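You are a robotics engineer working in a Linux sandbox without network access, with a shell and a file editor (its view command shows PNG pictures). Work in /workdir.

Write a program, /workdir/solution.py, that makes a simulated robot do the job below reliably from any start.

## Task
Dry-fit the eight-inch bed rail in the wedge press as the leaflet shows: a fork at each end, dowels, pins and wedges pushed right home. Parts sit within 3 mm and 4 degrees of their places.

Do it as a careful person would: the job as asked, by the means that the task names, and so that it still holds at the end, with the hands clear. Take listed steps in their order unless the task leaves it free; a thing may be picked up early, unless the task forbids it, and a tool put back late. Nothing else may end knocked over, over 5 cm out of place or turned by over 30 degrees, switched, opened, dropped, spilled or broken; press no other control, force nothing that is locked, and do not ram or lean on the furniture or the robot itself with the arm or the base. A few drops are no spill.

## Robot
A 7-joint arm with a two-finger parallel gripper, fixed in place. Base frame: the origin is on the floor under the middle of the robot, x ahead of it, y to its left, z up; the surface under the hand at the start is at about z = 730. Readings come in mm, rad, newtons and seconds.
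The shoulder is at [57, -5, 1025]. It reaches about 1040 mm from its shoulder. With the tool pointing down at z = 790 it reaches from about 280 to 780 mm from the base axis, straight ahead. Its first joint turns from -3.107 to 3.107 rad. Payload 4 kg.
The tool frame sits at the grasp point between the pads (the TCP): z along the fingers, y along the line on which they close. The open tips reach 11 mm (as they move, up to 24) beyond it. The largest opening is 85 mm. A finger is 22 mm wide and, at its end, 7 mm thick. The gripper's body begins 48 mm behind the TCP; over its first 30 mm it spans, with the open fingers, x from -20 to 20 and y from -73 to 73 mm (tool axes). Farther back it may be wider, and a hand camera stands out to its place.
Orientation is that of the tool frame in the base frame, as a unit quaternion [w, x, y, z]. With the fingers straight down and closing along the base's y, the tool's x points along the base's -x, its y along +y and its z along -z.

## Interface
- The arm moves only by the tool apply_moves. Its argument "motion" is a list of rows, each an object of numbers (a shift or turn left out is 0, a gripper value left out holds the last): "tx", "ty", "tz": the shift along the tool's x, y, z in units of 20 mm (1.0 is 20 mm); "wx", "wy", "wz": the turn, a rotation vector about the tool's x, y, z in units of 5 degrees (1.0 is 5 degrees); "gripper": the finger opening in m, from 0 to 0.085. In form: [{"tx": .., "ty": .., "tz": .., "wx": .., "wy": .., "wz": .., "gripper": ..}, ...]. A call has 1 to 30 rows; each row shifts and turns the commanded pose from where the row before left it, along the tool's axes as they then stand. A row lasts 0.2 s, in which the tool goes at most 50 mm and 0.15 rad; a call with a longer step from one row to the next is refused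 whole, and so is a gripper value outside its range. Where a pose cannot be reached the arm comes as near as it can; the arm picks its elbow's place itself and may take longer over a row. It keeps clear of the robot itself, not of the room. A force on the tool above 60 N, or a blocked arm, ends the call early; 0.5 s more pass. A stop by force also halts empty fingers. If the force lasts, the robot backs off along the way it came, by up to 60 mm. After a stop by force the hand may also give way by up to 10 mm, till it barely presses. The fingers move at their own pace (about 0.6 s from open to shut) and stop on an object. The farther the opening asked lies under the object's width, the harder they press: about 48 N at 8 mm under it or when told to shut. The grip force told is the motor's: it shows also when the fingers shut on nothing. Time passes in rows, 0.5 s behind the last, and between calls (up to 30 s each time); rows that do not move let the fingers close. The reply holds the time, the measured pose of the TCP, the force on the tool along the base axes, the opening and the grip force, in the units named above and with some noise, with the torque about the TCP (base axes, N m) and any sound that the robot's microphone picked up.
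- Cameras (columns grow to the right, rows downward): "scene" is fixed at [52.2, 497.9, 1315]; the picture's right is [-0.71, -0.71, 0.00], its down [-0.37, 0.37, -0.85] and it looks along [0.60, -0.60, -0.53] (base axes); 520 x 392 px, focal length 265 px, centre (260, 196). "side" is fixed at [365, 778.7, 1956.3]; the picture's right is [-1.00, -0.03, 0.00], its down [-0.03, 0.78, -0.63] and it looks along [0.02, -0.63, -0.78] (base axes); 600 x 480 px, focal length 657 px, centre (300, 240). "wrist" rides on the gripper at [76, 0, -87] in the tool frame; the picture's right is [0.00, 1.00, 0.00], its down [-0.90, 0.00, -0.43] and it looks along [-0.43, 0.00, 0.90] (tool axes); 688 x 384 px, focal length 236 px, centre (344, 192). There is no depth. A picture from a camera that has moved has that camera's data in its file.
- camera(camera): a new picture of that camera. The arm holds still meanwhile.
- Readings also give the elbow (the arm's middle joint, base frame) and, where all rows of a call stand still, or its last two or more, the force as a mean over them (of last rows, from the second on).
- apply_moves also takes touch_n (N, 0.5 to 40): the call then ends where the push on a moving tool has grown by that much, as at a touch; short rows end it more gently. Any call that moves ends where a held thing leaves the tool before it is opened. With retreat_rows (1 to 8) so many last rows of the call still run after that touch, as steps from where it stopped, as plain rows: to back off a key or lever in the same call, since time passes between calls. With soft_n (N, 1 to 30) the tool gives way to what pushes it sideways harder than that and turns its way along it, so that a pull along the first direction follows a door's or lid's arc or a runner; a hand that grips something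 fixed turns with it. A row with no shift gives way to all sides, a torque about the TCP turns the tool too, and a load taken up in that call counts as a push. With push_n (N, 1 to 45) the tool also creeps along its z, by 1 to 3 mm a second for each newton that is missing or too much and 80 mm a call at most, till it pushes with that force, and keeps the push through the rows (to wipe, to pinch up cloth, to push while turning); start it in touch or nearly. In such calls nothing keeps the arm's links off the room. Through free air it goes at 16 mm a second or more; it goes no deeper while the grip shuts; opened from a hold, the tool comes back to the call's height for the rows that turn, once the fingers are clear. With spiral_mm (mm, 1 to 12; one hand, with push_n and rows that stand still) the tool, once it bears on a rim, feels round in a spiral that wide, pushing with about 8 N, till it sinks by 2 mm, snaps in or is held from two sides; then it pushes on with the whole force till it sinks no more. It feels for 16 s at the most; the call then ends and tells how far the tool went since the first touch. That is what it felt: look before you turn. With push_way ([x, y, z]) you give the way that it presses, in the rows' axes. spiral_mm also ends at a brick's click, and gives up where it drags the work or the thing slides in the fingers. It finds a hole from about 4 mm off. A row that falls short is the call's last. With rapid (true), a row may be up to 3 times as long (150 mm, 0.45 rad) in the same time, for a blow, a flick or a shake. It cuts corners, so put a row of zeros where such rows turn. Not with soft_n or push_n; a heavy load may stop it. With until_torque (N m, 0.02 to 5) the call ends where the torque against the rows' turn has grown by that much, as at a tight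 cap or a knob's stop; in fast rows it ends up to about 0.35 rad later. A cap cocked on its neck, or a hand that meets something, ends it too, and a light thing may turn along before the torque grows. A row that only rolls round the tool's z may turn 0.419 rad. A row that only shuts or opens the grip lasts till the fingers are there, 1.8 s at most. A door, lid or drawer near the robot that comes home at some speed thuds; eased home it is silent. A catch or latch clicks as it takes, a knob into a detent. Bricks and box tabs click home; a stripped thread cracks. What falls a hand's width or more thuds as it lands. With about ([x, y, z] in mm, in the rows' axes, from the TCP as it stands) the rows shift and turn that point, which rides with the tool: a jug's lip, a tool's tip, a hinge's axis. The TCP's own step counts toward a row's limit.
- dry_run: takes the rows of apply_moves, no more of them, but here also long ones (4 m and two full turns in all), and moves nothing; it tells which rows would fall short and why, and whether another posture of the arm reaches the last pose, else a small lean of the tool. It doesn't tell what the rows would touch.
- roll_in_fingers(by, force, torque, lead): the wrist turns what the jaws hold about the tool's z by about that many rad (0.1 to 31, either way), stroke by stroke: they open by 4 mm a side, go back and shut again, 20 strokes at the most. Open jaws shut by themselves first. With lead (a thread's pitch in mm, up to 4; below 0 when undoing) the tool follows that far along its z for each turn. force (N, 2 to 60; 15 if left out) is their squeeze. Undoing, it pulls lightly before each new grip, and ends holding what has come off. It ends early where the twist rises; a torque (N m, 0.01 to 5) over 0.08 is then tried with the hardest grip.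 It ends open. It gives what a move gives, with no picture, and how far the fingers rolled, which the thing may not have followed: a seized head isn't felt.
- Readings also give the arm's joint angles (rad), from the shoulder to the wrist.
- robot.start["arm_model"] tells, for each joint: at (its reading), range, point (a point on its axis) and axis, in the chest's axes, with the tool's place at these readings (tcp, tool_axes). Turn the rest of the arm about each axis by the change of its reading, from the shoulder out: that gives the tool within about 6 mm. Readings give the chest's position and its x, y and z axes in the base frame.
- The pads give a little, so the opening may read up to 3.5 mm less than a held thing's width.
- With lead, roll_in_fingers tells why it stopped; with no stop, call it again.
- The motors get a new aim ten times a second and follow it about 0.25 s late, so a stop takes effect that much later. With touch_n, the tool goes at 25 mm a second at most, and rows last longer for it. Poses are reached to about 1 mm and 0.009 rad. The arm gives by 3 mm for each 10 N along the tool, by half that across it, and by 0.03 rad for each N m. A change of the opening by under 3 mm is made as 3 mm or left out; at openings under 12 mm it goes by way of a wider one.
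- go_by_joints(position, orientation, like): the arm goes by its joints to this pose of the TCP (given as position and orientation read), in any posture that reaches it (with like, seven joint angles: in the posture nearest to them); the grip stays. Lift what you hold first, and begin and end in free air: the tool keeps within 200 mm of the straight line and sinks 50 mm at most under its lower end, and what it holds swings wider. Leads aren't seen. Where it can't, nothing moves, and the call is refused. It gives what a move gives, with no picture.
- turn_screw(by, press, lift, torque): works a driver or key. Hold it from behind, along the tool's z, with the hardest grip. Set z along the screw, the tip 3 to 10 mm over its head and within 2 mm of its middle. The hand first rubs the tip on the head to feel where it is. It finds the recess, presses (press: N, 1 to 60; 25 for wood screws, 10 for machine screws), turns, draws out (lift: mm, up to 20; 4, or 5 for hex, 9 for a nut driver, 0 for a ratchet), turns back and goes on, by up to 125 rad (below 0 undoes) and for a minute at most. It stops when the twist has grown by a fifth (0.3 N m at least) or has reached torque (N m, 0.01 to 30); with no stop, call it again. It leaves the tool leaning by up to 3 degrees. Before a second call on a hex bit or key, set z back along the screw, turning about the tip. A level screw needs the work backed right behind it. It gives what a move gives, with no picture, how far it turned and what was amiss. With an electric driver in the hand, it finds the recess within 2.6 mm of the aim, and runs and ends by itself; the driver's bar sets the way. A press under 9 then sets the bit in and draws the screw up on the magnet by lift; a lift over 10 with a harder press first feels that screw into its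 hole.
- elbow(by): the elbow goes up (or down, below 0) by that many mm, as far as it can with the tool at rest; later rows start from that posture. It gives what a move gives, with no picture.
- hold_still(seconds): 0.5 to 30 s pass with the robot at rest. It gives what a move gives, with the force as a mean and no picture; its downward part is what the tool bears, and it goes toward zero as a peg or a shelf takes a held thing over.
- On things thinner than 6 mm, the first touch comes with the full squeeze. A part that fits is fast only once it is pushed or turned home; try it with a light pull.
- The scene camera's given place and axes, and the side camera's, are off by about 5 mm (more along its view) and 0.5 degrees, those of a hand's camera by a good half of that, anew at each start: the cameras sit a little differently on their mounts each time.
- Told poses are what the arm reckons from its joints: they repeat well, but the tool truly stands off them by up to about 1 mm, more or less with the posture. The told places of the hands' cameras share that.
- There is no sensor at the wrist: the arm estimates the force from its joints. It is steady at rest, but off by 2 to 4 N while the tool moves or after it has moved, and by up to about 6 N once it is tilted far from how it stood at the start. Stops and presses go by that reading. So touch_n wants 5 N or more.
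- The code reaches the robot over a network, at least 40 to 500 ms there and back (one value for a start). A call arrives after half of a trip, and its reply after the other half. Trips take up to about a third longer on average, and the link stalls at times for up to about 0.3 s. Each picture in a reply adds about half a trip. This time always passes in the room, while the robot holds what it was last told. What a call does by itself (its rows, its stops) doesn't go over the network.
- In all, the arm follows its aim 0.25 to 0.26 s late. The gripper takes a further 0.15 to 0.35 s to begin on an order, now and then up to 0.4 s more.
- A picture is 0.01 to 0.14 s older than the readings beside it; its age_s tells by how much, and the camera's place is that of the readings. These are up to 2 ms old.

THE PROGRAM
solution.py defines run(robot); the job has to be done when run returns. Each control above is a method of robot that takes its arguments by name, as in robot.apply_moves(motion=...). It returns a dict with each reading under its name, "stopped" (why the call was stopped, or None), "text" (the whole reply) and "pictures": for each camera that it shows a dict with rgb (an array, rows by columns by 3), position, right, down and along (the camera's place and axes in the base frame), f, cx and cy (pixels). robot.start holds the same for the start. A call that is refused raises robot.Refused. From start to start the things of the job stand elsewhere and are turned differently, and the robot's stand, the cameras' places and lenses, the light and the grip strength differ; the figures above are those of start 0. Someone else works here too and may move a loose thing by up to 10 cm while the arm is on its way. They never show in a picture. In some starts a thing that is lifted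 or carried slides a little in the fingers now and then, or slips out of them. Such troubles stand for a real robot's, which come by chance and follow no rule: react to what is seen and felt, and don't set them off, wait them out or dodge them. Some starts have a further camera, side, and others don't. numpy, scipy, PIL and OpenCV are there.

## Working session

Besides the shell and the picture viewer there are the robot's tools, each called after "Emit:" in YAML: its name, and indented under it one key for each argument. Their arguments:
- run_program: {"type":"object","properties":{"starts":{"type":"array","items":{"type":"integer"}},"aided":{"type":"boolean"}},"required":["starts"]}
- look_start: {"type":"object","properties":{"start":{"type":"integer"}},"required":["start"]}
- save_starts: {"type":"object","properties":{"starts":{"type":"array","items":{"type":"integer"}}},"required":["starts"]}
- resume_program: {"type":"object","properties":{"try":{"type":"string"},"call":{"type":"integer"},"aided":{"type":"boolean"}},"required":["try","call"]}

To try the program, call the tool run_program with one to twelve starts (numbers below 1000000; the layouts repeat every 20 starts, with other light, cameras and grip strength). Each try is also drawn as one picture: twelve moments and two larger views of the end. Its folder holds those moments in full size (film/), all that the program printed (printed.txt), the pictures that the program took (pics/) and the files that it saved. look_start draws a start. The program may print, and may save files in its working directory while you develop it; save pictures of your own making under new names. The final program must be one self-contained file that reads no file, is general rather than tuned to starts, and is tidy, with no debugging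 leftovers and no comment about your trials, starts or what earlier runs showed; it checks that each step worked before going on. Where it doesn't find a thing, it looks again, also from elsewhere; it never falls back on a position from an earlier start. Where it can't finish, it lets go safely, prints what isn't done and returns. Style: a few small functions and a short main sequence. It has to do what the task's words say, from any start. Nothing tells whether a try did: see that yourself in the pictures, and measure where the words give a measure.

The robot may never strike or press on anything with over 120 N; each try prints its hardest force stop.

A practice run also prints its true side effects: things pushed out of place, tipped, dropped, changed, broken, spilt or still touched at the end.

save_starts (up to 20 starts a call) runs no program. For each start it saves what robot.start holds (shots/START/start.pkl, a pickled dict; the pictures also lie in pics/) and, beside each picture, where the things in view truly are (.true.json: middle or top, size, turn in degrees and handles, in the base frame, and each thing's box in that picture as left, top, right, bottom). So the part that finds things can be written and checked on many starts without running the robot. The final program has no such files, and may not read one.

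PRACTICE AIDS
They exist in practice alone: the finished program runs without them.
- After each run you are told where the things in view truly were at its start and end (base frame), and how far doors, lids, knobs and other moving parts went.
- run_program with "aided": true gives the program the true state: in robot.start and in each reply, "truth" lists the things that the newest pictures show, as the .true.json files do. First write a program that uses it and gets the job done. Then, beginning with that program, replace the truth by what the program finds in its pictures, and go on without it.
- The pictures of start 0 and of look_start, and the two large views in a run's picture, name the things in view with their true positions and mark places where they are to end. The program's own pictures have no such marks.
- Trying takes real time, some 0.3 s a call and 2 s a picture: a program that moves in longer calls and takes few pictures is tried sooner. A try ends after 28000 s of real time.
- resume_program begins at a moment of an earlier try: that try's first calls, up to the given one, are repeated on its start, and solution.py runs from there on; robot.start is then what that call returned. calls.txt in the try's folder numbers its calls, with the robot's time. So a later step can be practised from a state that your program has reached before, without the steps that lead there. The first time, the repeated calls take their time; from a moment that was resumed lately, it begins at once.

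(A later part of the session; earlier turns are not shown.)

```bash
cd /workdir && cat src/a_*.py src/b_*.py src/c_*.py
```

```text
"""Dry-fit the eight-inch bed rail in the wedge press.

Every part has a small solid model. The models are found in the hand camera's
pictures by colour and fitted to their edges, on the bench and in the fingers.
Lengths are in mm, angles in degrees, and poses are 4 x 4 matrices.
"""
import collections
import contextlib
import copy
import functools
import itertools

import cv2
import numpy as np
from numpy.linalg import inv, norm
from scipy.spatial.transform import Rotation

BENCH_Z = 730.0
BOTH = (1, -1)
FAR = 30.0


class Trouble(Exception):
    """A step did not work, and may be tried again."""


class Stuck(Exception):
    """The job can't be finished."""


# ---------------------------------------------------------------- geometry

def frame(place=(0, 0, 0), turn=(0, 0, 0)):
    """The pose with this position and this rotation vector."""
    pose = np.eye(4)
    pose[:3, :3] = Rotation.from_rotvec(np.radians(turn)).as_matrix()
    pose[:3, 3] = place
    return pose


def shift(x=0, y=0, z=0):
    return frame((x, y, z))


def spin(x=0, y=0, z=0):
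    return frame(turn=(x, y, z))


def unframe(pose):
    """Position and rotation vector of a pose, as six numbers."""
    return np.r_[pose[:3, 3], np.degrees(Rotation.from_matrix(pose[:3, :3]).as_rotvec())]


def tool_pose(place, yaw, tilt=0, lean=0):
    """Fingers down with the camera on the side of yaw, then tipped toward that side by tilt."""
    return frame(place, (0, 0, yaw)) @ spin(x=180) @ spin(lean, tilt)


def apply(pose, points):
    return np.asarray(points, float) @ pose[:3, :3].T + pose[:3, 3]


def unit(vectors):
    return vectors / (norm(vectors, axis=-1, keepdims=True) + 1e-12)


def heading(vector):
    return np.degrees(np.arctan2(vector[1], vector[0]))


def wrap(angle):
    return (angle + 180) % 360 - 180


class Solid:
    """A convex body between two matching rings of corners."""

    def __init__(self, ring_a, ring_b, round_sides=False):
        a, b = np.array(ring_a, float), np.array(ring_b, float)
        n, after = len(a), np.roll(np.arange(len(a)), -1)
        self.corners = np.vstack([a, b])
        ends = [np.cross(r[n // 3] - r[0], r[2 * n // 3] - r[0]) for r in (a, b)]
        normals = unit(np.vstack([np.cross(b[after] - a, b - a[after]), ends]))
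        anchors = np.vstack([a, a[0], b[0]])
        normals *= np.sign(np.sum(normals * (anchors - self.corners.mean(0)), 1))[:, None]
        self.planes = np.c_[normals, -np.sum(normals * anchors, 1)]
        self.edges = [edge for i, j in enumerate(after) for edge in (
            (a[i], a[j], normals[i], normals[n], True),
            (b[i], b[j], normals[i], normals[n + 1], True),
            (a[i], b[i], normals[i], normals[i - 1 if i else n - 1], not round_sides))]

    def heights(self, points):
        """How far each point lies outside each face."""
        return points @ self.planes[:, :3].T + self.planes[:, 3]

    def hides(self, points, eye):
        near, far = self.heights(points) + 0.15, self.heights(eye) + 0.15
        cut = near / (near - far + 1e-12)
        enter = np.where(near > 0, np.where(far < 0, cut, 2), 0).max(1)
        return enter < np.where((near < 0) & (far > 0), cut, 1).min(1)


def slab(outline, x):
    """The solid with this outline in y and z, between two values of x."""
    return Solid(*[[(end, y, z) for y, z in outline] for end in x])


def box(x, y, z):
    return slab([(y[0], z[0]), (y[1], z[0]), (y[1], z[1]), (y[0], z[1])], x)


def circle(centre, axis, radius, n=24):
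    axis = unit(np.array(axis, float))
    u = unit(np.cross(axis, (0, 1, 0) if abs(axis[1]) < 0.9 else (1, 0, 0)))
    angles = np.arange(n) * 2 * np.pi / n
    return centre + radius * (np.outer(np.cos(angles), u) + np.outer(np.sin(angles), np.cross(axis, u)))


def rod(start, end, radius, end_radius=None):
    axis = np.subtract(end, start)
    return Solid(circle(start, axis, radius), circle(end, axis, end_radius or radius), True)


class Shape:
    """Solids and hole mouths, with points along the edges that a camera can see."""

    def __init__(self, solids, holes=(), spacing=2.5, painted=None):
        self.solids, self.painted = solids, painted or self
        self.corners = np.vstack([solid.corners for solid in solids])
        self.middle = (self.corners.min(0) + self.corners.max(0)) / 2
        self.radius = norm(self.corners - self.middle, axis=1).max()
        edges = [edge for solid in solids for edge in solid.edges]
        for centre, normal, radius in holes:
            rim = circle(centre, normal, radius)
            edges += [(p, q, normal, normal, True) for p, q in zip(rim, np.roll(rim, 1, 0))]
        rows = []
        for p, q, face_a, face_b, sharp in edges:
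            n = max(1, round(norm(q - p) / spacing))
            rows += [np.r_[p + (q - p) * (i + 0.5) / n, unit(q - p), face_a, face_b, sharp, norm(q - p) / n]
                     for i in range(n)]
        rows = np.array(rows)
        filled = sum(self.distance(rows[:, :3] + 0.3 * (a * rows[:, 6:9] + b * rows[:, 9:12])) < -0.01
                     for a, b in ((1, -1), (-1, 1), (1, 1)))
        rows = rows[filled % 2 == 0]
        self.points, self.tangents, self.faces_a, self.faces_b = np.hsplit(rows[:, :12], 4)
        self.sharp, self.lengths = rows[:, 12] > 0, rows[:, 13]
        self.skin = self.points[np.unique(np.round(self.points / 7), axis=0, return_index=True)[1]]
        self.core = solids[0].corners.mean(0)

    def flesh(self):
        """Some points that lie well inside the painted body."""
        points = np.random.default_rng(0).uniform(self.corners.min(0), self.corners.max(0), (900, 3))
        return points[self.painted.distance(points) < -1][:20]

    def distance(self, points):
        """A lower bound of the points' distance from the shape, below 0 inside it."""
        return np.min([solid.heights(points).max(1) for solid in self.solids], 0)

    def facing(self, eye):
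        """The numbers of the edge points that are turned to this eye."""
        rays = unit(eye - self.points)
        a, b = np.sum(rays * self.faces_a, 1), np.sum(rays * self.faces_b, 1)
        return np.flatnonzero(np.where(self.sharp, np.maximum(a, b) > np.where(a == b, 0.25, 0.02), a * b < 0))

    def hides(self, points, eye):
        """Which of the points lie behind the shape for this eye."""
        near = norm(np.cross(unit(points - eye), self.middle - eye), axis=1) < self.radius
        if near.any():
            near[near] = np.any([solid.hides(points[near], eye) for solid in self.solids], 0)
        return near


def finger_reach(opening):
    """How far the finger tips stand beyond the TCP."""
    return np.interp(opening, (0, 10, 20, 32, 46, 60, 72, 85), (23.8, 24, 23.8, 23.1, 21.4, 18.7, 15.6, 11))


@functools.cache
def gripper_shape(opening):
    """The gripper's body and fingers, in the tool frame."""
    half, tip = opening / 2, finger_reach(opening)
    knuckle = np.interp(opening, (0, 46), (66, 76)), np.interp(opening, (0, 46, 85), (-62, -78, -95))
    solids = [box((-20, 20), (-42, 42), (-100, -49))]
    for s in BOTH:
        solids += [
            box((-11.3, 11.3), (s * half, s * (half + 7.5)), (tip - 38, tip)),
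            slab([(s * (half + y), tip - z) for y, z in ((7, 2), (13, 8), (17, 40), (7, 40))], (-9, 9)),
            slab([(s * (half + 1), tip - 43), (s * (half + 5), tip - 38), (s * (half + 33), tip - 43),
                  (s * knuckle[0], knuckle[1]), (s * 8, -80)], (-17, 17))]
    return Shape(solids, spacing=6)


WRIST_SHAPE = Shape(
    [rod((0, 0, -92), (0, 0, -300), 40), box((-54, -25), (-18, 18), (-127, -80)),
     box((40, 86), (-48, 48), (-168, -136)),
     Solid(*[[(x, y, z) for x, z in ((60, -98), (91, -82), (103, -106), (72, -124))] for y in (-17, 17)])],
    spacing=6)

# ---------------------------------------------------------------- the parts
# Frames have z up and x along the press. The press's y points to the robot.

POST_X, POST_INNER, POST_OUTER, POST_FRONT, POST_TOP = 173.1, 158.2, 188.0, 30.2, 295.0
BASE_TOP, BLOCK_TOP, PIN_Z, FORK_X = 18.0, 55.5, 273.6, 128.0
WIDE, NARROW, FORK_SLOT, FORK_HEIGHT, BATTEN_HEIGHT = 133.0, 70.0, 90.0, 104.0, 22.0
DOWEL_HOLES = (-120, 120, -72, 72, -24, 24)

PRESS = Shape(
    [box((-200, 200), (-55, 55), (0, BASE_TOP))]
    + [box((a * 55.4, a * 104.7), (b * 10.5, b * 39.8), (BASE_TOP, BLOCK_TOP)) for a in BOTH for b in BOTH]
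    + [box((a * POST_INNER, a * POST_OUTER), (b * 10.3, b * POST_FRONT), (BASE_TOP, POST_TOP))
       for a in BOTH for b in BOTH]
    + [box((a * 151.8, a * POST_OUTER), (-10.3, 10.3), (BASE_TOP, 57)) for a in BOTH],
    [((a * POST_X, b * y, PIN_Z), (0, b * side, 0), 5.4)
     for a in BOTH for b in BOTH for y, side in ((POST_FRONT, 1), (10.3, -1))])
WIDE_BOARD = Shape([box((-150, 150), (-9.8, 9.8), (0, WIDE))], [((x, 0, WIDE), (0, 0, 1), 4.95) for x in DOWEL_HOLES])
NARROW_BOARD = Shape([box((-150, 150), (-9.7, 9.7), (0, NARROW))])
BATTEN = Shape([box((-156.8, 156.8), (-16, 16), (0, BATTEN_HEIGHT))]
               + [box((a * 156.8, a * 218), (-9.4, 9.4), (0, BATTEN_HEIGHT)) for a in BOTH])
FORK = Shape([box((-14.7, 14.7), (-23, 23), (FORK_SLOT, FORK_HEIGHT))]
             + [box((-14.7, 14.7), (b * 10.6, b * 23), (0, FORK_SLOT)) for b in BOTH], spacing=1.5)
WEDGE = Shape([box((0, 24), (-16, 16), (0, 20)),
               Solid(*[[(-66.3, y, 0), (0, y, 0), (0, y, 12), (-66.3, y, 6)] for y in (-8.8, 8.8)])], spacing=1.5)
KNOB = Shape([rod((0, 0, 0), (22.3, 0, 0), 10.7)])
PIN = Shape(KNOB.solids + [rod((0, 0, 0), (-69, 0, 0), 4.9), rod((-69, 0, 0), (-72.5, 0, 0), 4.9, 3)],
            spacing=1.5, painted=KNOB)
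DOWEL = Shape([rod((0, 0, 3), (0, 0, 41), 4.65), rod((0, 0, 3), (0, 0, 0.2), 4.65, 3.2),
               rod((0, 0, 41), (0, 0, 43.8), 4.65, 3.2)], spacing=1.5)
DOWEL_BLOCK = Shape([box((-60, 60), (-38, 38), (0, 18))])
PIN_CRADLE = Shape([box((-45, 45), (-24, 24), (0, 26))])
DOWEL_SEATS = [(x, y, 4) for x in (44, 0, -44) for y in (22, -22)]
LEAFLET = Shape([slab([(0, 1), (-152, 264), (-193, 1)], (-210, 210))], spacing=6)
BENCH = Shape([box((-830, 430), (-275, 235), (-40, 0))], spacing=999)
WALL_AND_SHELVES = Shape([box((-900, 700), (-400, -280), (-40, 900)), box((-900, -335), (420, 900), (-40, 900))],
                         spacing=999)
RACK = Shape([box((259, 391), (y - 15, y + 15), (0, 38)) for y in (-78, 122)], spacing=6)
ROBOT_COLUMN = Shape([rod((60, 0, 600), (60, 0, 1120), 60)], spacing=25)

# A tone is log(red / green), log(green / blue) and log(green). A colour runs from a shaded to a lit tone.
TONES = np.float32([[1, 0, 0], [-1, 1, 1], [0, -1, 0]])
MAT_TONE = (-0.25, -0.32, -2.21)
PINE = (0.58, 0.86, -2.8), (0.28, 0.52, -0.4)
BEECH = (0.40, 0.68, -2.2), (0.23, 0.42, -0.4)
CHERRY = (0.85, 0.77, -3.1), (0.38, 0.47, -0.4)
MAPLE = (0.16, 0.31, -1.2), (0.10, 0.27, 0.0)
WALNUT = (0.77, 0.50, -4.7), (0.69, 0.49, -2.6)
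BLUE = (-1.0, -1.07, -3.1), (-0.65, -0.81, -1.4)
RED = (1.55, 0.33, -3.1), (1.0, 0.20, -1.4)


class Thing:
    """A part or a fixture. While it is held, grip is its pose in the tool frame."""

    def __init__(self, name, shape, colour=None, rise=0, pose=None):
        self.name, self.shape, self.colour, self.rest = name, shape, colour, shift(z=rise)
        self.pose, self.grip, self.hides_others, self.axis = pose, None, True, np.zeros(3)

    def pose_at(self, tool):
        return self.pose if self.grip is None else tool @ self.grip

    def put(self, pose):
        """Set the grip of a held thing, else the pose."""
        self.pose, self.grip = (pose, None) if self.grip is None else (self.pose, pose)

    @property
    def centre(self):
        return apply(self.pose, self.shape.middle)

    def lies_as(self, pose):
        """Whether the thing takes up about the same room as at that pose, and the same way up unless it is round."""
        corners, others = apply(self.pose, self.shape.corners), apply(pose, self.shape.corners)
        return (norm(corners[:, None] - others, axis=2).min(1).max() < 6 + self.shape.radius / 8
                and (self.axis.any() or self.pose[:3, 2] @ pose[:3, 2] > 0))

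    def distance(self, points):
        """A lower bound of the nearest point's distance from the thing, up to FAR."""
        local, corners = apply(inv(self.pose), points), self.shape.corners
        near = local[np.all((local > corners.min(0) - FAR) & (local < corners.max(0) + FAR), 1)]
        return min(FAR, self.shape.distance(near).min()) if len(near) else FAR

    def pivot(self, tool):
        """The level frame that small moves of the thing are told in: at its middle, or between the pads."""
        at = self.pose @ frame(self.shape.middle) if self.grip is None else tool @ shift(z=14)
        return inv(self.pose_at(tool)) @ frame(at[:3, 3], (0, 0, heading(at[:3, 1]) - 90))

    def gap(self, *others):
        """The least distance from the other things, up to FAR."""
        near = [t for t in others if norm(self.centre - t.centre) < self.shape.radius + t.shape.radius + FAR]
        return min((a.distance(apply(b.pose, b.shape.skin)) for t in near for a, b in ((self, t), (t, self))),
                   default=FAR)


# A hold has the tool's pose in the part's frame. Its play tells how readily the part swings in the fingers.
Hold = collections.namedtuple("Hold", "penalty tool width opening play")

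HALF_TURN = [np.eye(4), spin(z=180)]
ROLLS = [spin(x=angle) for angle in (0, 15, -15)]
SPINS = [spin(z=angle) for angle in range(0, 360, 30)]
LENGTHWISE, CROSSWISE = (0, 180), (90, -90)


def holds(pinch, width, bite, yaws=LENGTHWISE, penalty=0, play=0.25):
    """Holds from above that close on this point of a part, with the finger tips going bite beyond it."""
    return [Hold(penalty + abs(tilt) / 2 + 14 - room,
                 tool_pose(pinch, yaw, tilt) @ shift(z=bite - finger_reach(width)), width, width + room, play)
            for tilt in (-30, -25, -20, -10, 0, 10, 20, 25, 30) for yaw in yaws for room in (14, 7)]


def holds_all_round(pinch, width, turn=(0, 0, 0), bites=(7, 3), penalty=0):
    """Holds from all sides that close on this point along the turned y, with the pads' middles or their corners."""
    spots = [(0, bite) for bite in bites] + [(side * 8.9, 2.2) for side in BOTH]
    return [Hold(penalty + 24 - bite - room + abs(aside) / 3, frame(pinch, turn) @ tool_pose((0, 0, 0), yaw, tilt)
                 @ shift(aside, 0, bite - finger_reach(width)), width, width + room, 0.25)
            for tilt in range(-180, 180, 15) for yaw in LENGTHWISE for room in (12, 5) for aside, bite in spots]


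class Part(Thing):
    """A loose thing, with what is known of its kind.

    back: where it is pushed home.  spare: holds that serve only to set it down in the open.
    rise: its height where it is laid out.  falls: the turns in which it may come to lie.
    turns: moves that leave it the same.  axis: that of a round part."""

    def __init__(self, name, shape, colour, back, holds, spare=(), rise=0, falls=(), turns=HALF_TURN, axis=(0, 0, 0)):
        super().__init__(name, shape, colour, rise)
        self.holds, self.spare = [sorted(choices, key=lambda hold: hold.penalty) for choices in (holds, spare or holds)]
        self.lies = [shift(z=-apply(turn, shape.corners)[:, 2].min()) @ turn for turn in [np.eye(4), *falls]]
        self.back, self.turns, self.axis, self.long = back, turns, np.array(axis), shape.radius > 100
        self.hold, self.origin, self.tried, self.lost = None, None, (), False

    def lay(self):
        """Take out the roll of a round part, and lay the part flat on a side that it nearly lies on."""
        pose = max((self.pose @ spin(*self.axis * angle) for angle in range(360)), key=lambda p: p[2, 2] - p[2, 0])
        up = max(((pose @ turn)[:3, :3] @ rest[2, :3] for turn in self.turns for rest in self.lies), key=lambda v: v[2])
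        middle = frame(self.centre)
        self.pose = middle @ spin(*np.degrees(np.cross(up, (0, 0, 1))) * (up[2] > 0.993)) @ inv(middle) @ pose


def make_parts():
    ends = [np.eye(4), frame((0, 0, 44), (0, 180, 0))]
    flips = [frame((0, 0, BATTEN_HEIGHT), turn) for turn in ((180, 0, 0), (0, 180, 0))]
    kinds = {
        Part("wide board", WIDE_BOARD, CHERRY, (0, 0, WIDE), holds((0, 0, WIDE - 17), 20, 17, play=1), rise=4): 1,
        Part("narrow board", NARROW_BOARD, CHERRY, (0, 0, NARROW), holds((0, 0, NARROW - 17), 20, 17, play=1),
             rise=4): 1,
        Part("batten", BATTEN, MAPLE, (0, 0, BATTEN_HEIGHT), holds((0, 0, 15), 32, 9, play=1),
             turns=HALF_TURN + flips): 1,
        Part("fork", FORK, WALNUT, (0, 0, FORK_HEIGHT), holds((0, 0, 90), 46, 13),
             holds_all_round((0, 0, 90), 46, bites=(12, 5)) + holds_all_round((0, 0, 45), 46, bites=(12, 5))
             + holds_all_round((0, 0, 95), 30, (0, 0, 90), (12, 5)),
             falls=[spin(y=90), spin(x=90), spin(y=180)]): 2,
        Part("wedge", WEDGE, RED, (25, 0, 20), holds((15, 0, 13), 32, 7),
             holds((12, 0, 16), 24, 2.5, CROSSWISE) + holds((12, 0, 16), 24, 2.5, (72, -72, 108, -108), 6)
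             + holds_all_round((12, 0, 10), 32) + holds_all_round((12, 0, 16), 24, (0, 0, 90), (3,))
             + holds_all_round((12, 0, 10), 20, (90, 0, 0), (7, -3))
             + holds_all_round((-16, 0, 5), 17.6, bites=(3,), penalty=10),
             falls=[spin(y=90), spin(y=-6.2) @ spin(x=90), spin(y=-6.2) @ spin(x=-90), spin(y=-12) @ spin(x=180)],
             turns=[np.eye(4)]): 2,
        Part("pin", PIN, BLUE, (23.2, 0, 10.7), holds((14, 0, 0), 22, 10) + holds((14, 0, 0), 22, 4.5, penalty=25),
             holds_all_round((11, 0, 0), 22) + holds_all_round((-25, 0, 0), 10, bites=(3,)),
             rise=25, falls=[spin(y=-4.8)], turns=ROLLS, axis=(1, 0, 0)): 2,
        Part("dowel", DOWEL, BEECH, (0, 0, 44),
             holds((0, 0, 33), 10, 10, play=0.01) + holds_all_round((0, 0, 37), 10, bites=(3,), penalty=50),
             holds_all_round((0, 0, 24), 10, bites=(3,)) + holds_all_round((0, 0, 37), 10, bites=(3,))
             + holds_all_round((0, 0, 22), 44, (90, 0, 0), (3,), 20),
             rise=4, falls=[spin(y=90)], turns=[end @ turn for end in ends for turn in SPINS],
             axis=(0, 0, 1)): len(DOWEL_HOLES)}
    return [copy.copy(part) for part, count in kinds.items() for _ in range(count)]

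# ---------------------------------------------------------------- the arm

SHOULDER, UPPER_ARM, FOREARM, WRIST = np.array([60.0, 0.0, 1025.0]), 420.8, 314.4, 309.5


def bearing(place):
    return heading(place - SHOULDER)


def tool_angles(tool):
    """The yaw, tilt and lean of a tool pose, with the yaw unwrapped as the last joint turns."""
    x, y, z, w = Rotation.from_matrix((tool @ spin(x=180))[:3, :3]).as_quat()
    yaw = np.degrees(2 * np.arctan2(z, w))
    lean, tilt, _ = unframe(spin(x=180) @ spin(z=-yaw) @ tool)[3:]
    return np.array([bearing(tool[:3, 3]) + wrap(yaw - bearing(tool[:3, 3])), tilt, lean])


def forearm(tool):
    """Elbow and wrist for this tool pose, or None if the joints don't reach it with ease."""
    to_wrist = tool[:3, 3] - WRIST * tool[:3, 2] - SHOULDER
    span = norm(to_wrist)
    if not 256 < span < 726 or norm(to_wrist[:2]) < 150:
        return None
    across = unit(np.cross((0, 0, 1), to_wrist))
    along = (span ** 2 + UPPER_ARM ** 2 - FOREARM ** 2) / (2 * span)
    elbow = unit(to_wrist) * along + np.cross(unit(to_wrist), across) * np.sqrt(UPPER_ARM ** 2 - along ** 2)
    lower = unit(to_wrist - elbow)
    hinge = np.cross(lower, tool[:3, 2])
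    roll = np.degrees(np.arctan2(hinge @ tool[:3, 0], -hinge @ tool[:3, 1]))
    if hinge @ across < 0.12 or lower @ tool[:3, 2] < -0.39 or abs(roll) > 165:
        return None
    return SHOULDER + elbow, SHOULDER + to_wrist


def between(start, end, step, turn):
    """Tool poses after start up to end, at most step mm and turn degrees apart."""
    a, b = [np.r_[pose[:3, 3], tool_angles(pose)] for pose in (start, end)]
    n = int(np.ceil(max(norm((b - a)[:3]) / step, norm((b - a)[3:]) / turn, 1e-3)))
    return [tool_pose(v[:3], *v[3:]) for v in np.linspace(a, b, n + 1)[1:]]


class Arm:
    """Moves the tool through poses, and keeps track of the pose that it was last told."""

    def __init__(self, robot):
        self.robot = robot
        self.reading, self.offset = robot.start, np.eye(4)
        self.aim = self.tool

    @property
    def tool(self):
        pose = frame(self.reading["position"])
        pose[:3, :3] = Rotation.from_quat(np.roll(self.reading["orientation"], -1)).as_matrix()
        return self.offset @ pose

    @property
    def opening(self):
        return self.reading["opening"]

    @property
    def force(self):
        return np.array(self.reading["wrist_force"])

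    def register(self, offset):
        """Take this as the way from the told poses to the true ones."""
        self.aim, self.offset = offset @ inv(self.offset) @ self.aim, offset

    def follow(self, poses, **options):
        """Go through the poses, one a row. Tells whether the arm came through without a stop."""
        for first in range(0, len(poses), 30):
            rows, passed = [], [self.aim]
            for pose in poses[first:first + 30]:
                row = np.round(unframe(inv(self.aim) @ pose) / (20, 20, 20, 5, 5, 5), 2)
                rows.append(dict(zip(("tx", "ty", "tz", "wx", "wy", "wz"), row.tolist())))
                passed += [self.aim @ frame(row[:3] * 20 * k, row[3:] * 5 * k) for k in np.linspace(0, 1, 41)[1:]]
                self.aim = passed[-1]
            self.reading = self.robot.apply_moves(motion=rows, **options)
            if self.reading["stopped"] or "out of reach" in self.reading["text"]:
                place = self.tool[:3, 3]
                self.aim = min(passed, key=lambda pose: norm(pose[:3, 3] - place))
                if norm(self.aim[:3, 3] - place) > 3:
                    self.aim = self.tool
                return False
        return True

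    def move(self, *goals, step=30, turn=6.5, **options):
        """Go to the goals on straight lines."""
        legs = zip((self.aim,) + goals, goals)
        return self.follow([pose for a, b in legs for pose in between(a, b, step, turn)], **options)

    def settle(self):
        """In free air the tool stands at its aim, but for the arm's scatter."""
        misses = zip(unframe(inv(self.aim) @ self.tool).reshape(2, 3), (1.2, 0.6))
        self.aim = self.aim @ frame(*[miss * (0.35 if norm(miss) < scatter else 1) for miss, scatter in misses])

    def glide(self, *goals, **options):
        """Go through free air."""
        if not self.move(*goals, **options):
            raise Trouble(f"the arm was stopped on its way: {self.reading['stopped']}")
        self.settle()

    def shove(self, home, way, enough, limit):
        """Push toward home in small steps, and steer against the arm's sideways give. Gives the distance left.

        The push ends at the limit's force, or where less than enough is left and it meets a firm stop."""
        rest, left = self.force, (home - self.tool)[:3, 3] @ way
        for _ in range(30):
            aim = frame((3 - left) * way) @ home @ inv(self.tool) @ self.aim
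            moved, before = self.move(aim, step=5), left
            force, left = (rest - self.force) @ way, (home - self.tool)[:3, 3] @ way
            print(f"  press {left:.1f}/{force:.0f}", moved, unframe(inv(home) @ self.tool), home[:3, :3].T @ (self.force - rest)) #D
            if not moved or force > limit or left < -4 or (left < enough and before - left < 1 and force > limit / 3):
                break
        return left

    def take_posture(self, pose):
        """Go to this pose by the joints, into the posture that the ways are planned for."""
        angle, told = bearing(pose[:3, 3]), inv(self.offset) @ pose
        with contextlib.suppress(self.robot.Refused):
            self.reading = self.robot.go_by_joints(
                position=told[:3, 3].tolist(),
                orientation=np.roll(Rotation.from_matrix(told[:3, :3]).as_quat(), 1).tolist(),
                like=np.radians([angle, 10, 0, 80, 0, 90, tool_angles(pose)[0] - angle]).tolist())
            self.aim = self.tool if self.reading["stopped"] else pose
        print("  POSTURE", self.reading["joint angles"], unframe(inv(pose) @ self.tool), self.reading["stopped"]) #D

    def lift_elbow(self):
        """The ways are planned for an elbow that stands over the line from shoulder to wrist."""
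        joints = forearm(self.aim)
        if joints and norm(self.reading["elbow"] - joints[0]) > 50:
            print("  ELBOW", self.robot.n, norm(self.reading["elbow"] - joints[0]), self.reading["joint angles"]) #D
            self.reading = self.robot.elbow(by=300)
            print("   ->", norm(self.reading["elbow"] - joints[0]), self.reading["joint angles"]) #D

    def set_fingers(self, opening):
        self.reading = self.robot.apply_moves(motion=[{"gripper": float(np.clip(opening, 0, 85)) / 1000}])
```

```bash
cd /workdir && cat src/d_*.py src/e_*.py
```

```text
# ---------------------------------------------------------------- seeing

def camera_pose(picture):
    pose = frame(picture["position"])
    pose[:3, :3] = Rotation.from_matrix(np.c_[picture["right"], picture["down"], picture["along"]]).as_matrix()
    return pose


class View:
    """A picture of the hand camera, with the pose of the tool that it was taken from."""

    def __init__(self, picture, tool, opening):
        self.tool, self.focal = tool, picture["f"]
        self.centre = np.array([picture["cx"], picture["cy"]]) - 0.5
        self.light = cv2.GaussianBlur((picture["rgb"] / np.float32(255)) ** 2.2, (0, 0), 0.6)
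        self.tones = np.log(self.light + 0.002) @ TONES
        self.size = np.array(self.light.shape[1::-1])
        self.hand = Thing("hand", gripper_shape(round(opening)), pose=tool)

    def pixels(self, points):
        """Where points that are given in the camera's frame lie in the picture."""
        return points[..., :2] / np.maximum(points[..., 2:], 1) * self.focal + self.centre

    def shows(self, points):
        pixels = self.pixels(points)
        return (points[:, 2] > 20) & np.all((pixels > 3) & (pixels < self.size - 4), 1)

    def index(self, pixels):
        return pixels.round().astype(int) @ (1, self.size[0])

    def blank(self, image, shape, pose):
        """Clear the pixels of a shape that has this pose in the camera's frame."""
        for corners in (apply(pose, solid.corners) for solid in shape.solids):
            if corners[:, 2].min() > 2:
                cv2.fillConvexPoly(image, cv2.convexHull(self.pixels(corners).astype(np.int32)), 0)

    def sample(self, image, pixels, kind=cv2.INTER_LINEAR):
        return cv2.remap(image, pixels.astype(np.float32), None, kind, borderMode=cv2.BORDER_REPLICATE)

    def edges_near(self, pixels, normals, reach):
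        """Offset and sharpness of the likeliest edge on the normal through each pixel."""
        steps = np.arange(-reach - 1, reach + 1.01, 0.5)
        lines = pixels[:, None] + steps[:, None] * normals[:, None]
        light = sum(self.sample(self.light, lines + k * normals[:, None, ::-1] * (1, -1), cv2.INTER_CUBIC)
                    for k in (-1, 0, 1)) / 3
        slope, contrast = [norm(v[:, 2:] - v[:, :-2], axis=2) for v in (light, 255 * np.abs(light) ** (1 / 2.2))]
        peaks = (slope[:, 1:-1] >= slope[:, :-2]) & (slope[:, 1:-1] > slope[:, 2:])
        merit = peaks * np.minimum(contrast[:, 1:-1], 30) * np.exp(-(steps[2:-2] / reach) ** 2)
        rows, best = np.arange(len(pixels)), merit.argmax(1)
        a, b, c = (slope[rows, best + k] for k in range(3))
        offsets = steps[best + 2] + np.clip(0.25 * (a - c) / (a - 2 * b + c - 1e-9), -0.5, 0.5)
        return offsets, np.clip((contrast[rows, best + 1] - 4) / 14, 0, 1) * (merit.max(1) > 0)


class Sight:
    """Finds the things in views. It knows them all, as they hide each other."""

    def __init__(self, things, mount):
        self.things, self.told_mount, self.mount = things, mount, mount
        self.cast, self.clarity = np.zeros(3, np.float32), 1.0

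    def in_camera(self, thing, view):
        return inv(view.tool @ self.mount) @ thing.pose_at(view.tool)

    def unhidden(self, points, view):
        """Which of these points in the camera's frame can be seen."""
        clear = view.shows(points)
        for thing in [view.hand] + [t for t in self.things if t.pose is not None]:
            back = inv(self.in_camera(thing, view))
            if clear.any():
                clear[clear] = ~thing.shape.hides(apply(back, points[clear]), back[:3, 3])
        return clear

    def visible_edges(self, thing, view):
        pose = self.in_camera(thing, view)
        facing = thing.shape.facing(inv(pose)[:3, 3])
        return facing[self.unhidden(apply(pose, thing.shape.points[facing]), view)]

    def measure(self, thing, seen, reach, pivot):
        """For edge points: how they move with the thing and the mount, their offset, sharpness and length."""
        shape, rows = thing.shape, [np.zeros((0, 15))]
        for view, chosen in seen:
            if len(chosen):
                pose = self.in_camera(thing, view)
                points = apply(pose, shape.points[chosen])
                pixels = view.pixels(points)
                along = (view.pixels(points + 0.1 * shape.tangents[chosen] @ pose[:3, :3].T) - pixels) * 10
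                normals = unit(along)[:, ::-1] * (-1, 1)
                pull = np.c_[normals, -np.sum(normals * points[:, :2], 1) / points[:, 2]] * view.focal / points[:, 2:]
                own, arms = pull @ (pose @ pivot)[:3, :3], apply(inv(pivot), shape.points[chosen])
                rows.append(np.c_[own, np.radians(np.cross(arms, own)), -pull, np.radians(np.cross(pull, points)),
                                  *view.edges_near(pixels, normals, reach),
                                  norm(along, axis=1) * shape.lengths[chosen]])
        return np.vstack(rows)[:, :12], *np.vstack(rows)[:, 12:].T

    def refine(self, thing, views, slack, reaches=(6, 4, 2.5, 1.5, 1.5), mount_slack=(1e-4, 1e-4)):
        """Fit the thing's pose to the edges. The slack tells how far it may be off, along and about level axes."""
        start, mount, step = thing.pose if thing.grip is None else thing.grip, self.mount, np.zeros(12)
        pivot, stiffness = thing.pivot(views[0].tool), np.diag(np.r_[slack, np.repeat(mount_slack, 3)] ** -2.0)
        for turn, reach in enumerate(reaches):
            if turn % 3 == 0:
                seen = [(view, self.visible_edges(thing, view)) for view in views]
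            moves, offsets, sharpness, lengths = self.measure(thing, seen, reach, pivot)
            change = np.zeros(12)
            for scale in (2, 1, 0.5, 0.3):
                misses = (offsets - moves @ change) / (reach * scale)
                weighted = moves.T * sharpness * lengths / (1 + misses ** 2) ** 2 / (1.2 + lengths.sum() / 400)
                change = np.linalg.solve(weighted @ moves + stiffness, weighted @ offsets - stiffness @ step)
            step += change
            thing.put(start @ pivot @ frame(step[:3], step[3:6]) @ inv(pivot))
            self.mount = mount @ frame(step[6:9], step[9:])

    def merit(self, thing, views, axis=None):
        """The share of the thing's edges that is found, or of those that tell its place along an axis."""
        seen = [(view, self.visible_edges(thing, view)) for view in views]
        moves, offsets, sharpness, lengths = self.measure(thing, seen, 1.5, thing.pivot(views[0].tool))
        if axis is not None:
            lengths = lengths * np.abs(moves[:, axis]) / np.abs(moves[:, axis]).max(initial=1e-6)
        found = np.minimum(2 * sharpness, 1) * (np.abs(offsets) < 0.8)
        return found @ lengths / (lengths.sum() + (20 if axis is None else 4)) / self.clarity

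    def refit_held(self, part, view):
        """Fit a part in the fingers. It is taken to have slid down or swung only where that fits much better."""
        before, pivot, play = part.grip, part.pivot(view.tool), part.hold.play
        self.refine(part, [view], (0.2 * play, 0.3, 0.2, 0.01, 0.05, 0.1), (2.5, 1.5, 1.5))
        fits = [(self.merit(part, [view], 2) + 0.17, part.grip)]
        for drop, swing in itertools.product(range(0, 22, 5), (0, 6 * play, -6 * play)):
            part.grip = before @ pivot @ spin(y=swing) @ shift(z=-drop) @ inv(pivot)
            slack = 0.3 if part.long else 8 * play, 0.4, 3, 0.01, 0.05 + 3 * play, 0.1
            self.refine(part, [view], slack, (8, 6, 4, 2.5, 1.5, 1.5))
            move = np.abs(unframe(inv(before @ pivot) @ part.grip @ pivot))
            doubt = (min(move[2], 8) + min(move[4], 5) / max(play, 0.25)) / 100
            fits.append((self.merit(part, [view], 2) - doubt, part.grip))
        part.grip = max(fits, key=lambda fit: fit[0])[1]

    def balance(self, views):
        """Learn the colour cast and the brightness from the mat, the bluest wide area at the bench's height."""
        points, tones = np.mgrid[0:700:15, -700:400:15, BENCH_Z:BENCH_Z + 1].reshape(3, -1).T, []
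        for view in views:
            seen = apply(inv(view.tool @ self.mount), points)
            columns, rows = view.pixels(seen[self.unhidden(seen, view)]).astype(int).T
            tones.append(view.tones[rows, columns])
        tones = np.vstack(tones)
        warmth = tones[:, 0] + tones[:, 1]
        self.cast = np.median(tones[warmth < np.percentile(warmth, 8) + 0.25], 0) - np.float32(MAT_TONE)

    def likeness(self, view, colour):
        """How well each pixel matches the colour, which bleaches where it is too bright for the camera."""
        logs = np.minimum((np.linspace(*colour, 16) + self.cast) @ inv(TONES), 0)
        level = view.tones @ inv(TONES).sum(1)
        expected = np.dstack([np.interp(level, logs.sum(1), tone) for tone in (logs @ TONES).T])
        spread = 0.1 + 0.06 * abs(colour[0][0]), 0.1 + 0.04 * abs(colour[0][1]), 0.35
        return np.float32(1 / (1 + (np.sum(((view.tones - expected) / spread) ** 2, 2) / 5) ** 3))

    def open_pixels(self, view, sought):
        """The pixels that show neither the hand nor a known thing that may hide the one sought."""
        mask = np.ones(view.light.shape[:2], np.float32)
        for thing in [view.hand] + [t for t in self.things if t.pose is not None and t is not sought]:
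            if thing.hides_others:
                view.blank(mask, thing.shape, self.in_camera(thing, view))
        return mask

    def colour_slices(self, thing, views, planes, cells):
        """On each plane: how well the views agree that the thing's colour is there."""
        totals = np.zeros((len(planes), cells[1], cells[0], 2), np.float32)
        for view in views:
            mask = self.open_pixels(view, thing)
            layers = np.dstack([mask * (1 - self.likeness(view, thing.colour)), mask])
            for total, plane in zip(totals, planes):
                rays = (inv(view.tool @ self.mount) @ plane)[:3, [0, 1, 3]]
                warp = np.vstack([rays[:2] * view.focal + np.outer(view.centre, rays[2]), rays[2]])
                ahead = rays[2, 0] * np.arange(cells[0]) + rays[2, 1] * np.arange(cells[1])[:, None] + rays[2, 2] > 20
                total += ahead[..., None] * cv2.warpPerspective(
                    layers, warp, cells, flags=cv2.INTER_LINEAR | cv2.WARP_INVERSE_MAP)
        return np.clip((totals[..., 1] - 1.5 * totals[..., 0] + 0.1) / (totals[..., 1] + 0.3), 0, 1)

    def guesses(self, thing, views, ground, span, rest, earlier=()):
        """Poses on the ground, at most span from its origin, where the colour has the thing's outline.

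        Colour that earlier views show as well counts for less."""
        body = thing.shape.painted
        corners = apply(rest, body.corners)
        radius, low, high = norm(corners[:, :2], axis=1).max(), corners[:, 2].min(), corners[:, 2].max()
        cell, heights = np.clip(radius / 14, 1.5, 4), low + (high - low) * np.array([0.05, 0.5, 0.93])
        half, n = np.ceil(np.divide(span, cell)).astype(int), int(radius / cell) + 5
        planes = [ground @ shift(*-half * cell, z) @ np.diag([cell, cell, 1, 1]) for z in heights]
        slices = self.colour_slices(thing, views, planes, tuple(2 * half + 1))
        if earlier:
            slices *= 1 - 0.6 * self.colour_slices(thing, earlier, planes, tuple(2 * half + 1))
        grid = np.mgrid[-n:n + 1, -n:n + 1][::-1].reshape(2, -1).T * cell
        gaps = [body.distance(apply(inv(rest), np.c_[grid, np.full(len(grid), z)])).reshape(2 * n + 1, -1)
                for z in heights]
        masks = [(gap < 0, (gap > cell) & (gap < 4 * cell)) for gap in gaps]
        kernels = [np.float32(inside / inside.sum() - ring / ring.sum()) for inside, ring in masks]
        found = []
        for yaw in np.linspace(0, 360, int(3.2 * radius / cell), endpoint=False):
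            turn = cv2.getRotationMatrix2D((n, n), -yaw, 1)
            score = np.mean([cv2.filter2D(layer, -1, cv2.warpAffine(kernel, turn, kernel.shape))
                             for layer, kernel in zip(slices, kernels)], 0)
            peaks = np.argwhere((score >= cv2.dilate(score, np.ones((9, 9)))) & (score > max(0.12, 0.6 * score.max())))
            found += [(score[row, column], ground @ frame((*((column, row) - half) * cell, 0), (0, 0, yaw)) @ rest)
                      for row, column in peaks[np.argsort(-score[tuple(peaks.T)])[:4]]]
        return found

    def clues(self, thing, view):
        """Maps of what no known thing explains: edges in each of eight directions, and the thing's colour."""
        known, colour = np.zeros(view.light.shape[:2], np.uint8), self.likeness(view, thing.colour)
        for other in (t for t in self.things if t.pose is not None and t is not thing):
            pose = self.in_camera(other, view)
            for pixel in view.pixels(apply(pose, other.shape.points[self.visible_edges(other, view)])):
                cv2.circle(known, pixel.round().astype(int), 1, 1, 2)
            if other.name == thing.name:
                view.blank(colour, other.shape.painted, pose)
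        dx, dy = [cv2.Sobel(255 * view.light ** (1 / 2.2), -1, *order, scale=1 / 8) for order in ((1, 0), (0, 1))]
        slopes = np.array([norm(dx * np.sin(angle) - dy * np.cos(angle), axis=2) for angle in np.arange(8) * np.pi / 8])
        edges = np.float32(np.clip((slopes - 2 * np.roll(slopes, 4, 0) - 2) / 8, 0, 1) * (1 - known))
        return np.array([cv2.blur(cv2.dilate(layer, np.ones((3, 3))), (3, 3)) for layer in edges] + [colour])

    def stencil(self, thing, view):
        """Where 32 edge points and the flesh of the thing lie in the maps of clues, counted from its core."""
        shape, pose = thing.shape, self.in_camera(thing, view)
        facing = shape.facing(inv(pose)[:3, 3])
        a, b = [view.pixels(apply(pose, shape.points[facing] + k * shape.tangents[facing])) for k in (0, 0.1)]
        lengths = np.cumsum(norm(b - a, axis=1) * shape.lengths[facing])
        chosen = np.searchsorted(lengths, (np.arange(32) + 0.5) / 32 * lengths[-1])
        layers = np.r_[np.round(heading((b - a)[chosen].T) / 22.5) % 8, np.full(len(shape.flesh), 8)]
        pixels = np.vstack([a[chosen], view.pixels(apply(pose, shape.flesh))]) - view.pixels(apply(pose, shape.core))
        return layers.astype(int) * view.size.prod() + view.index(pixels)

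    def tumbled(self, part, views, places):
        """Poses in any turn, with the part's core at one of the places, where its colour and edges show."""
        maps, found = [self.clues(part, view) for view in views], []
        seen = [apply(inv(view.tool @ self.mount), places) for view in views]
        at = np.array([view.index(view.pixels(points)) * view.shows(points) for view, points in zip(views, seen)])
        tint = np.array([layers[8].flat[index] * (index > 0) for layers, index in zip(maps, at)])
        keep = np.flatnonzero(tint.sum(0) > 1.2)
        weights = np.array([self.unhidden(points[keep], view) for view, points in zip(views, seen)])
        weights = weights / (weights.sum(0) + 0.5)
        tinted = np.sum(tint[:, keep] * weights, 0) > 0.55
        keep, weights = keep[tinted], weights[:, tinted]
        tiles = np.round(places[keep] / 60) @ (1, 100, 10000)
        turns = np.random.default_rng(0).normal(size=(int(part.shape.radius ** 2 / (4 if part.axis.any() else 2)), 4))
        for tile, turn in itertools.product(set(tiles), Rotation.from_quat(turns).as_rotvec(degrees=True)):
            some, rest = keep[tiles == tile], spin(*turn) @ frame(-part.shape.core)
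            part.pose, score = frame(places[some].mean(0)) @ rest, np.zeros(len(some))
            for view, layers, index, weight in zip(views, maps, at, weights[:, tiles == tile]):
                if weight.any() and self.in_camera(part, view)[2, 3] > 2 * part.shape.radius:
                    hits = layers.take(index[some, None] + self.stencil(part, view), mode="clip")
                    score += weight * hits[:, :32].mean(1) * hits[:, 32:].mean(1)
            found.append((score.max(), frame(places[some[score.argmax()]]) @ rest))
        return found

    def ranked(self, thing, views, guesses, slack=(10, 10, 2, 0.03, 0.03, 10), tries=6):
        """Fit the thing from the best of these guesses that differ. Gives merits and poses, the best first."""
        fits, tried = [], []
        for score, thing.pose in sorted(guesses, key=lambda guess: -guess[0]):
            if not any(map(thing.lies_as, tried)):
                tried.append(thing.pose)
                self.refine(thing, views, slack, (8, 6, 5, 4, 3, 2.5, 1.5, 1.5))
                fits.append((score ** 0.25 * self.merit(thing, views), thing.pose))
            if len(fits) == tries:
                break
        return sorted(fits, key=lambda fit: -fit[0])

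    def search(self, thing, views, ground, span):
        """Set the thing to its likeliest pose as it is laid out on the ground. Gives the merit of that pose."""
        fits = self.ranked(thing, views, self.guesses(thing, views, ground, span, thing.rest))
        merit, thing.pose = fits[0] if fits else (0, None)
        return merit

    def fit_freely(self, part, views):
        """Fit a part that may lie in any way."""
        self.refine(part, views, (5, 5, 5, 10, 10, 10), (8, 6, 4, 3, 2.5, 1.5, 1.5))
        part.lay()
        self.refine(part, views, (5, 5, 5, 0.03, 0.03, 10), (3, 2, 1.5))

# ---------------------------------------------------------------- planning

MARGINS = (20, 12, 6, 3)


def polar(tool):
    return np.r_[bearing(tool[:3, 3]), norm((tool[:3, 3] - SHOULDER)[:2]), tool[2, 3], tool_angles(tool)]


def from_polar(angle, radius, z, yaw, tilt=0, lean=0):
    return tool_pose(apply(frame((*SHOULDER[:2], z), (0, 0, angle)), (radius, 0, 0)), yaw, tilt, lean)


def lookout(angle, twist=0):
    """A pose that is high over everything on the bench."""
    return from_polar(angle, 360, BENCH_Z + 440, angle + twist, 10)


def raised(tool, z, upright=False):
    """The reachable pose at this height that is nearest to being straight over the tool."""
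    angle, radius, _, yaw, tilt, lean = polar(tool)
    for r in np.linspace(radius, 430, int(abs(radius - 430) / 15) + 2):
        pose = from_polar(angle, r, z, yaw, *(() if upright else (tilt, lean)))
        if forearm(pose) is not None and forearm(shift(z=8) @ pose) is not None:
            break
    return pose


def arc(start, end):
    """Poses on a way round the robot, without the start."""
    a, b = polar(start), polar(end)
    return [from_polar(*v) for v in np.linspace(a, b, int(abs(b[0] - a[0]) / 15) + 2)[1:]]


class Space:
    """The room between obstacles, for the hand at some opening and what it holds."""

    def __init__(self, obstacles, opening, held=None):
        self.obstacles, self.hand, self.held = obstacles, gripper_shape(round(opening)), held

    def gap(self, tool):
        """The least distance of the obstacles from the hand, the forearm and the held thing."""
        joints = forearm(tool)
        if joints is None:
            return -FAR
        bodies = [Thing("hand", self.hand, pose=tool), Thing("wrist", WRIST_SHAPE, pose=tool)]
        if self.held is not None:
            bodies.append(Thing(self.held.name, self.held.shape, pose=self.held.pose_at(tool)))
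        link = np.linspace(*joints, 12)
        return min([body.gap(*self.obstacles) for body in bodies]
                   + [thing.shape.distance(apply(inv(thing.pose), link)).min() - 50
                      for thing in self.obstacles if thing.shape in (PRESS, LEAFLET, WALL_AND_SHELVES)])

    def clear(self, poses, margin):
        steps = [p for a, b in zip(poses, poses[1:]) for p in between(a, b, 14, 4)]
        return all(self.gap(pose) > margin for k in (7, 3, 5, 1, 6, 2, 4, 0) for pose in steps[k::8])

    def climb(self, tool, z, margin, upright=False):
        """A way from the tool up to this height, straight or after a step aside, or None."""
        least = min(margin, self.gap(tool) - 1)
        steps = [(0, 0)] + list(itertools.product((25, 60), (180, 135, -135, 90, -90, 45, -45, 0)))
        for distance, angle in steps:
            aside = frame(apply(spin(z=bearing(tool[:3, 3]) + angle), (distance, 0, 0))) @ tool
            way = [tool, aside, raised(aside, z, upright)]
            if self.gap(way[-1]) > margin and self.clear(way, least):
                return way
        return None

    def route(self, start, goal, floor):
        """Poses that lead to the goal and cross over as low as may be, but not under the floor."""
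        heights = np.arange(max(start[2, 3], goal[2, 3], floor), BENCH_Z + 500, 35)
        for margin, z, upright in itertools.product(MARGINS, heights, (False, True)):
            up = self.climb(start, z, margin, upright)
            down = up and self.climb(goal, z, margin, upright)
            if down and self.clear(up[-1:] + arc(up[-1], down[-1]), margin):
                return up + up[-1:] + arc(up[-1], down[-1]) + down[::-1]
        raise Trouble("there is no clear way for the arm")

    def cost(self, poses):
        """How awkward these poses are: tight, steep, or with the last joint turned far."""
        steepness, gap = np.degrees(np.arccos(np.clip(-poses[0][2, 2], -1, 1))), 8
        for pose in poses:
            gap = min(gap, self.gap(pose)) if steepness < 65 else 0
            if gap <= 1:
                return np.inf
        twist = abs(tool_angles(poses[0])[0] - bearing(poses[0][:3, 3]))
        return 3 * (8 - gap) + max(0, steepness - 35) / 3 + twist / 100


Plan = collections.namedtuple("Plan", "cost part pose hold")


def grasps(part, choices, obstacles):
    """Plans for picking the part up with those of the holds that there is room for. What was tried costs more."""
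    for hold in choices:
        space, poses = Space(obstacles, hold.opening), [part.pose @ turn for turn in part.turns]
        costs = [space.cost([tool, tool @ shift(z=-22), tool @ shift(z=-45), shift(z=45) @ tool])
                 + sum(12 for old in part.tried if norm(unframe(inv(old) @ tool)) < 18) for tool in poses @ hold.tool]
        if min(costs) < np.inf:
            yield Plan(hold.penalty + min(costs), part, poses[np.argmin(costs)], hold)


def best_plan(picks, seat, obstacles):
    """The one of these plans that best suits the seat too, or None.

    Its pose is the part's, turned so that the hold sets it into the seat as it is."""
    best = Plan(np.inf, None, None, None)
    for cost, part, pose, hold in picks:
        if hold.penalty >= best.cost:
            break
        for turn in seat.turns if cost < best.cost else ():
            total = cost + Space(obstacles, hold.width + 8).cost([on @ turn @ hold.tool for on in seat.path()[::-1]])
            if total < best.cost:
                best = Plan(total, part, pose @ inv(turn), hold._replace(tool=turn @ hold.tool))
    return best if best.part else None


def plan_fitting(part, seat, obstacles):
    """The best plan that takes the part straight to the seat, or None."""
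    return best_plan(grasps(part, part.holds, obstacles), seat, obstacles)
```

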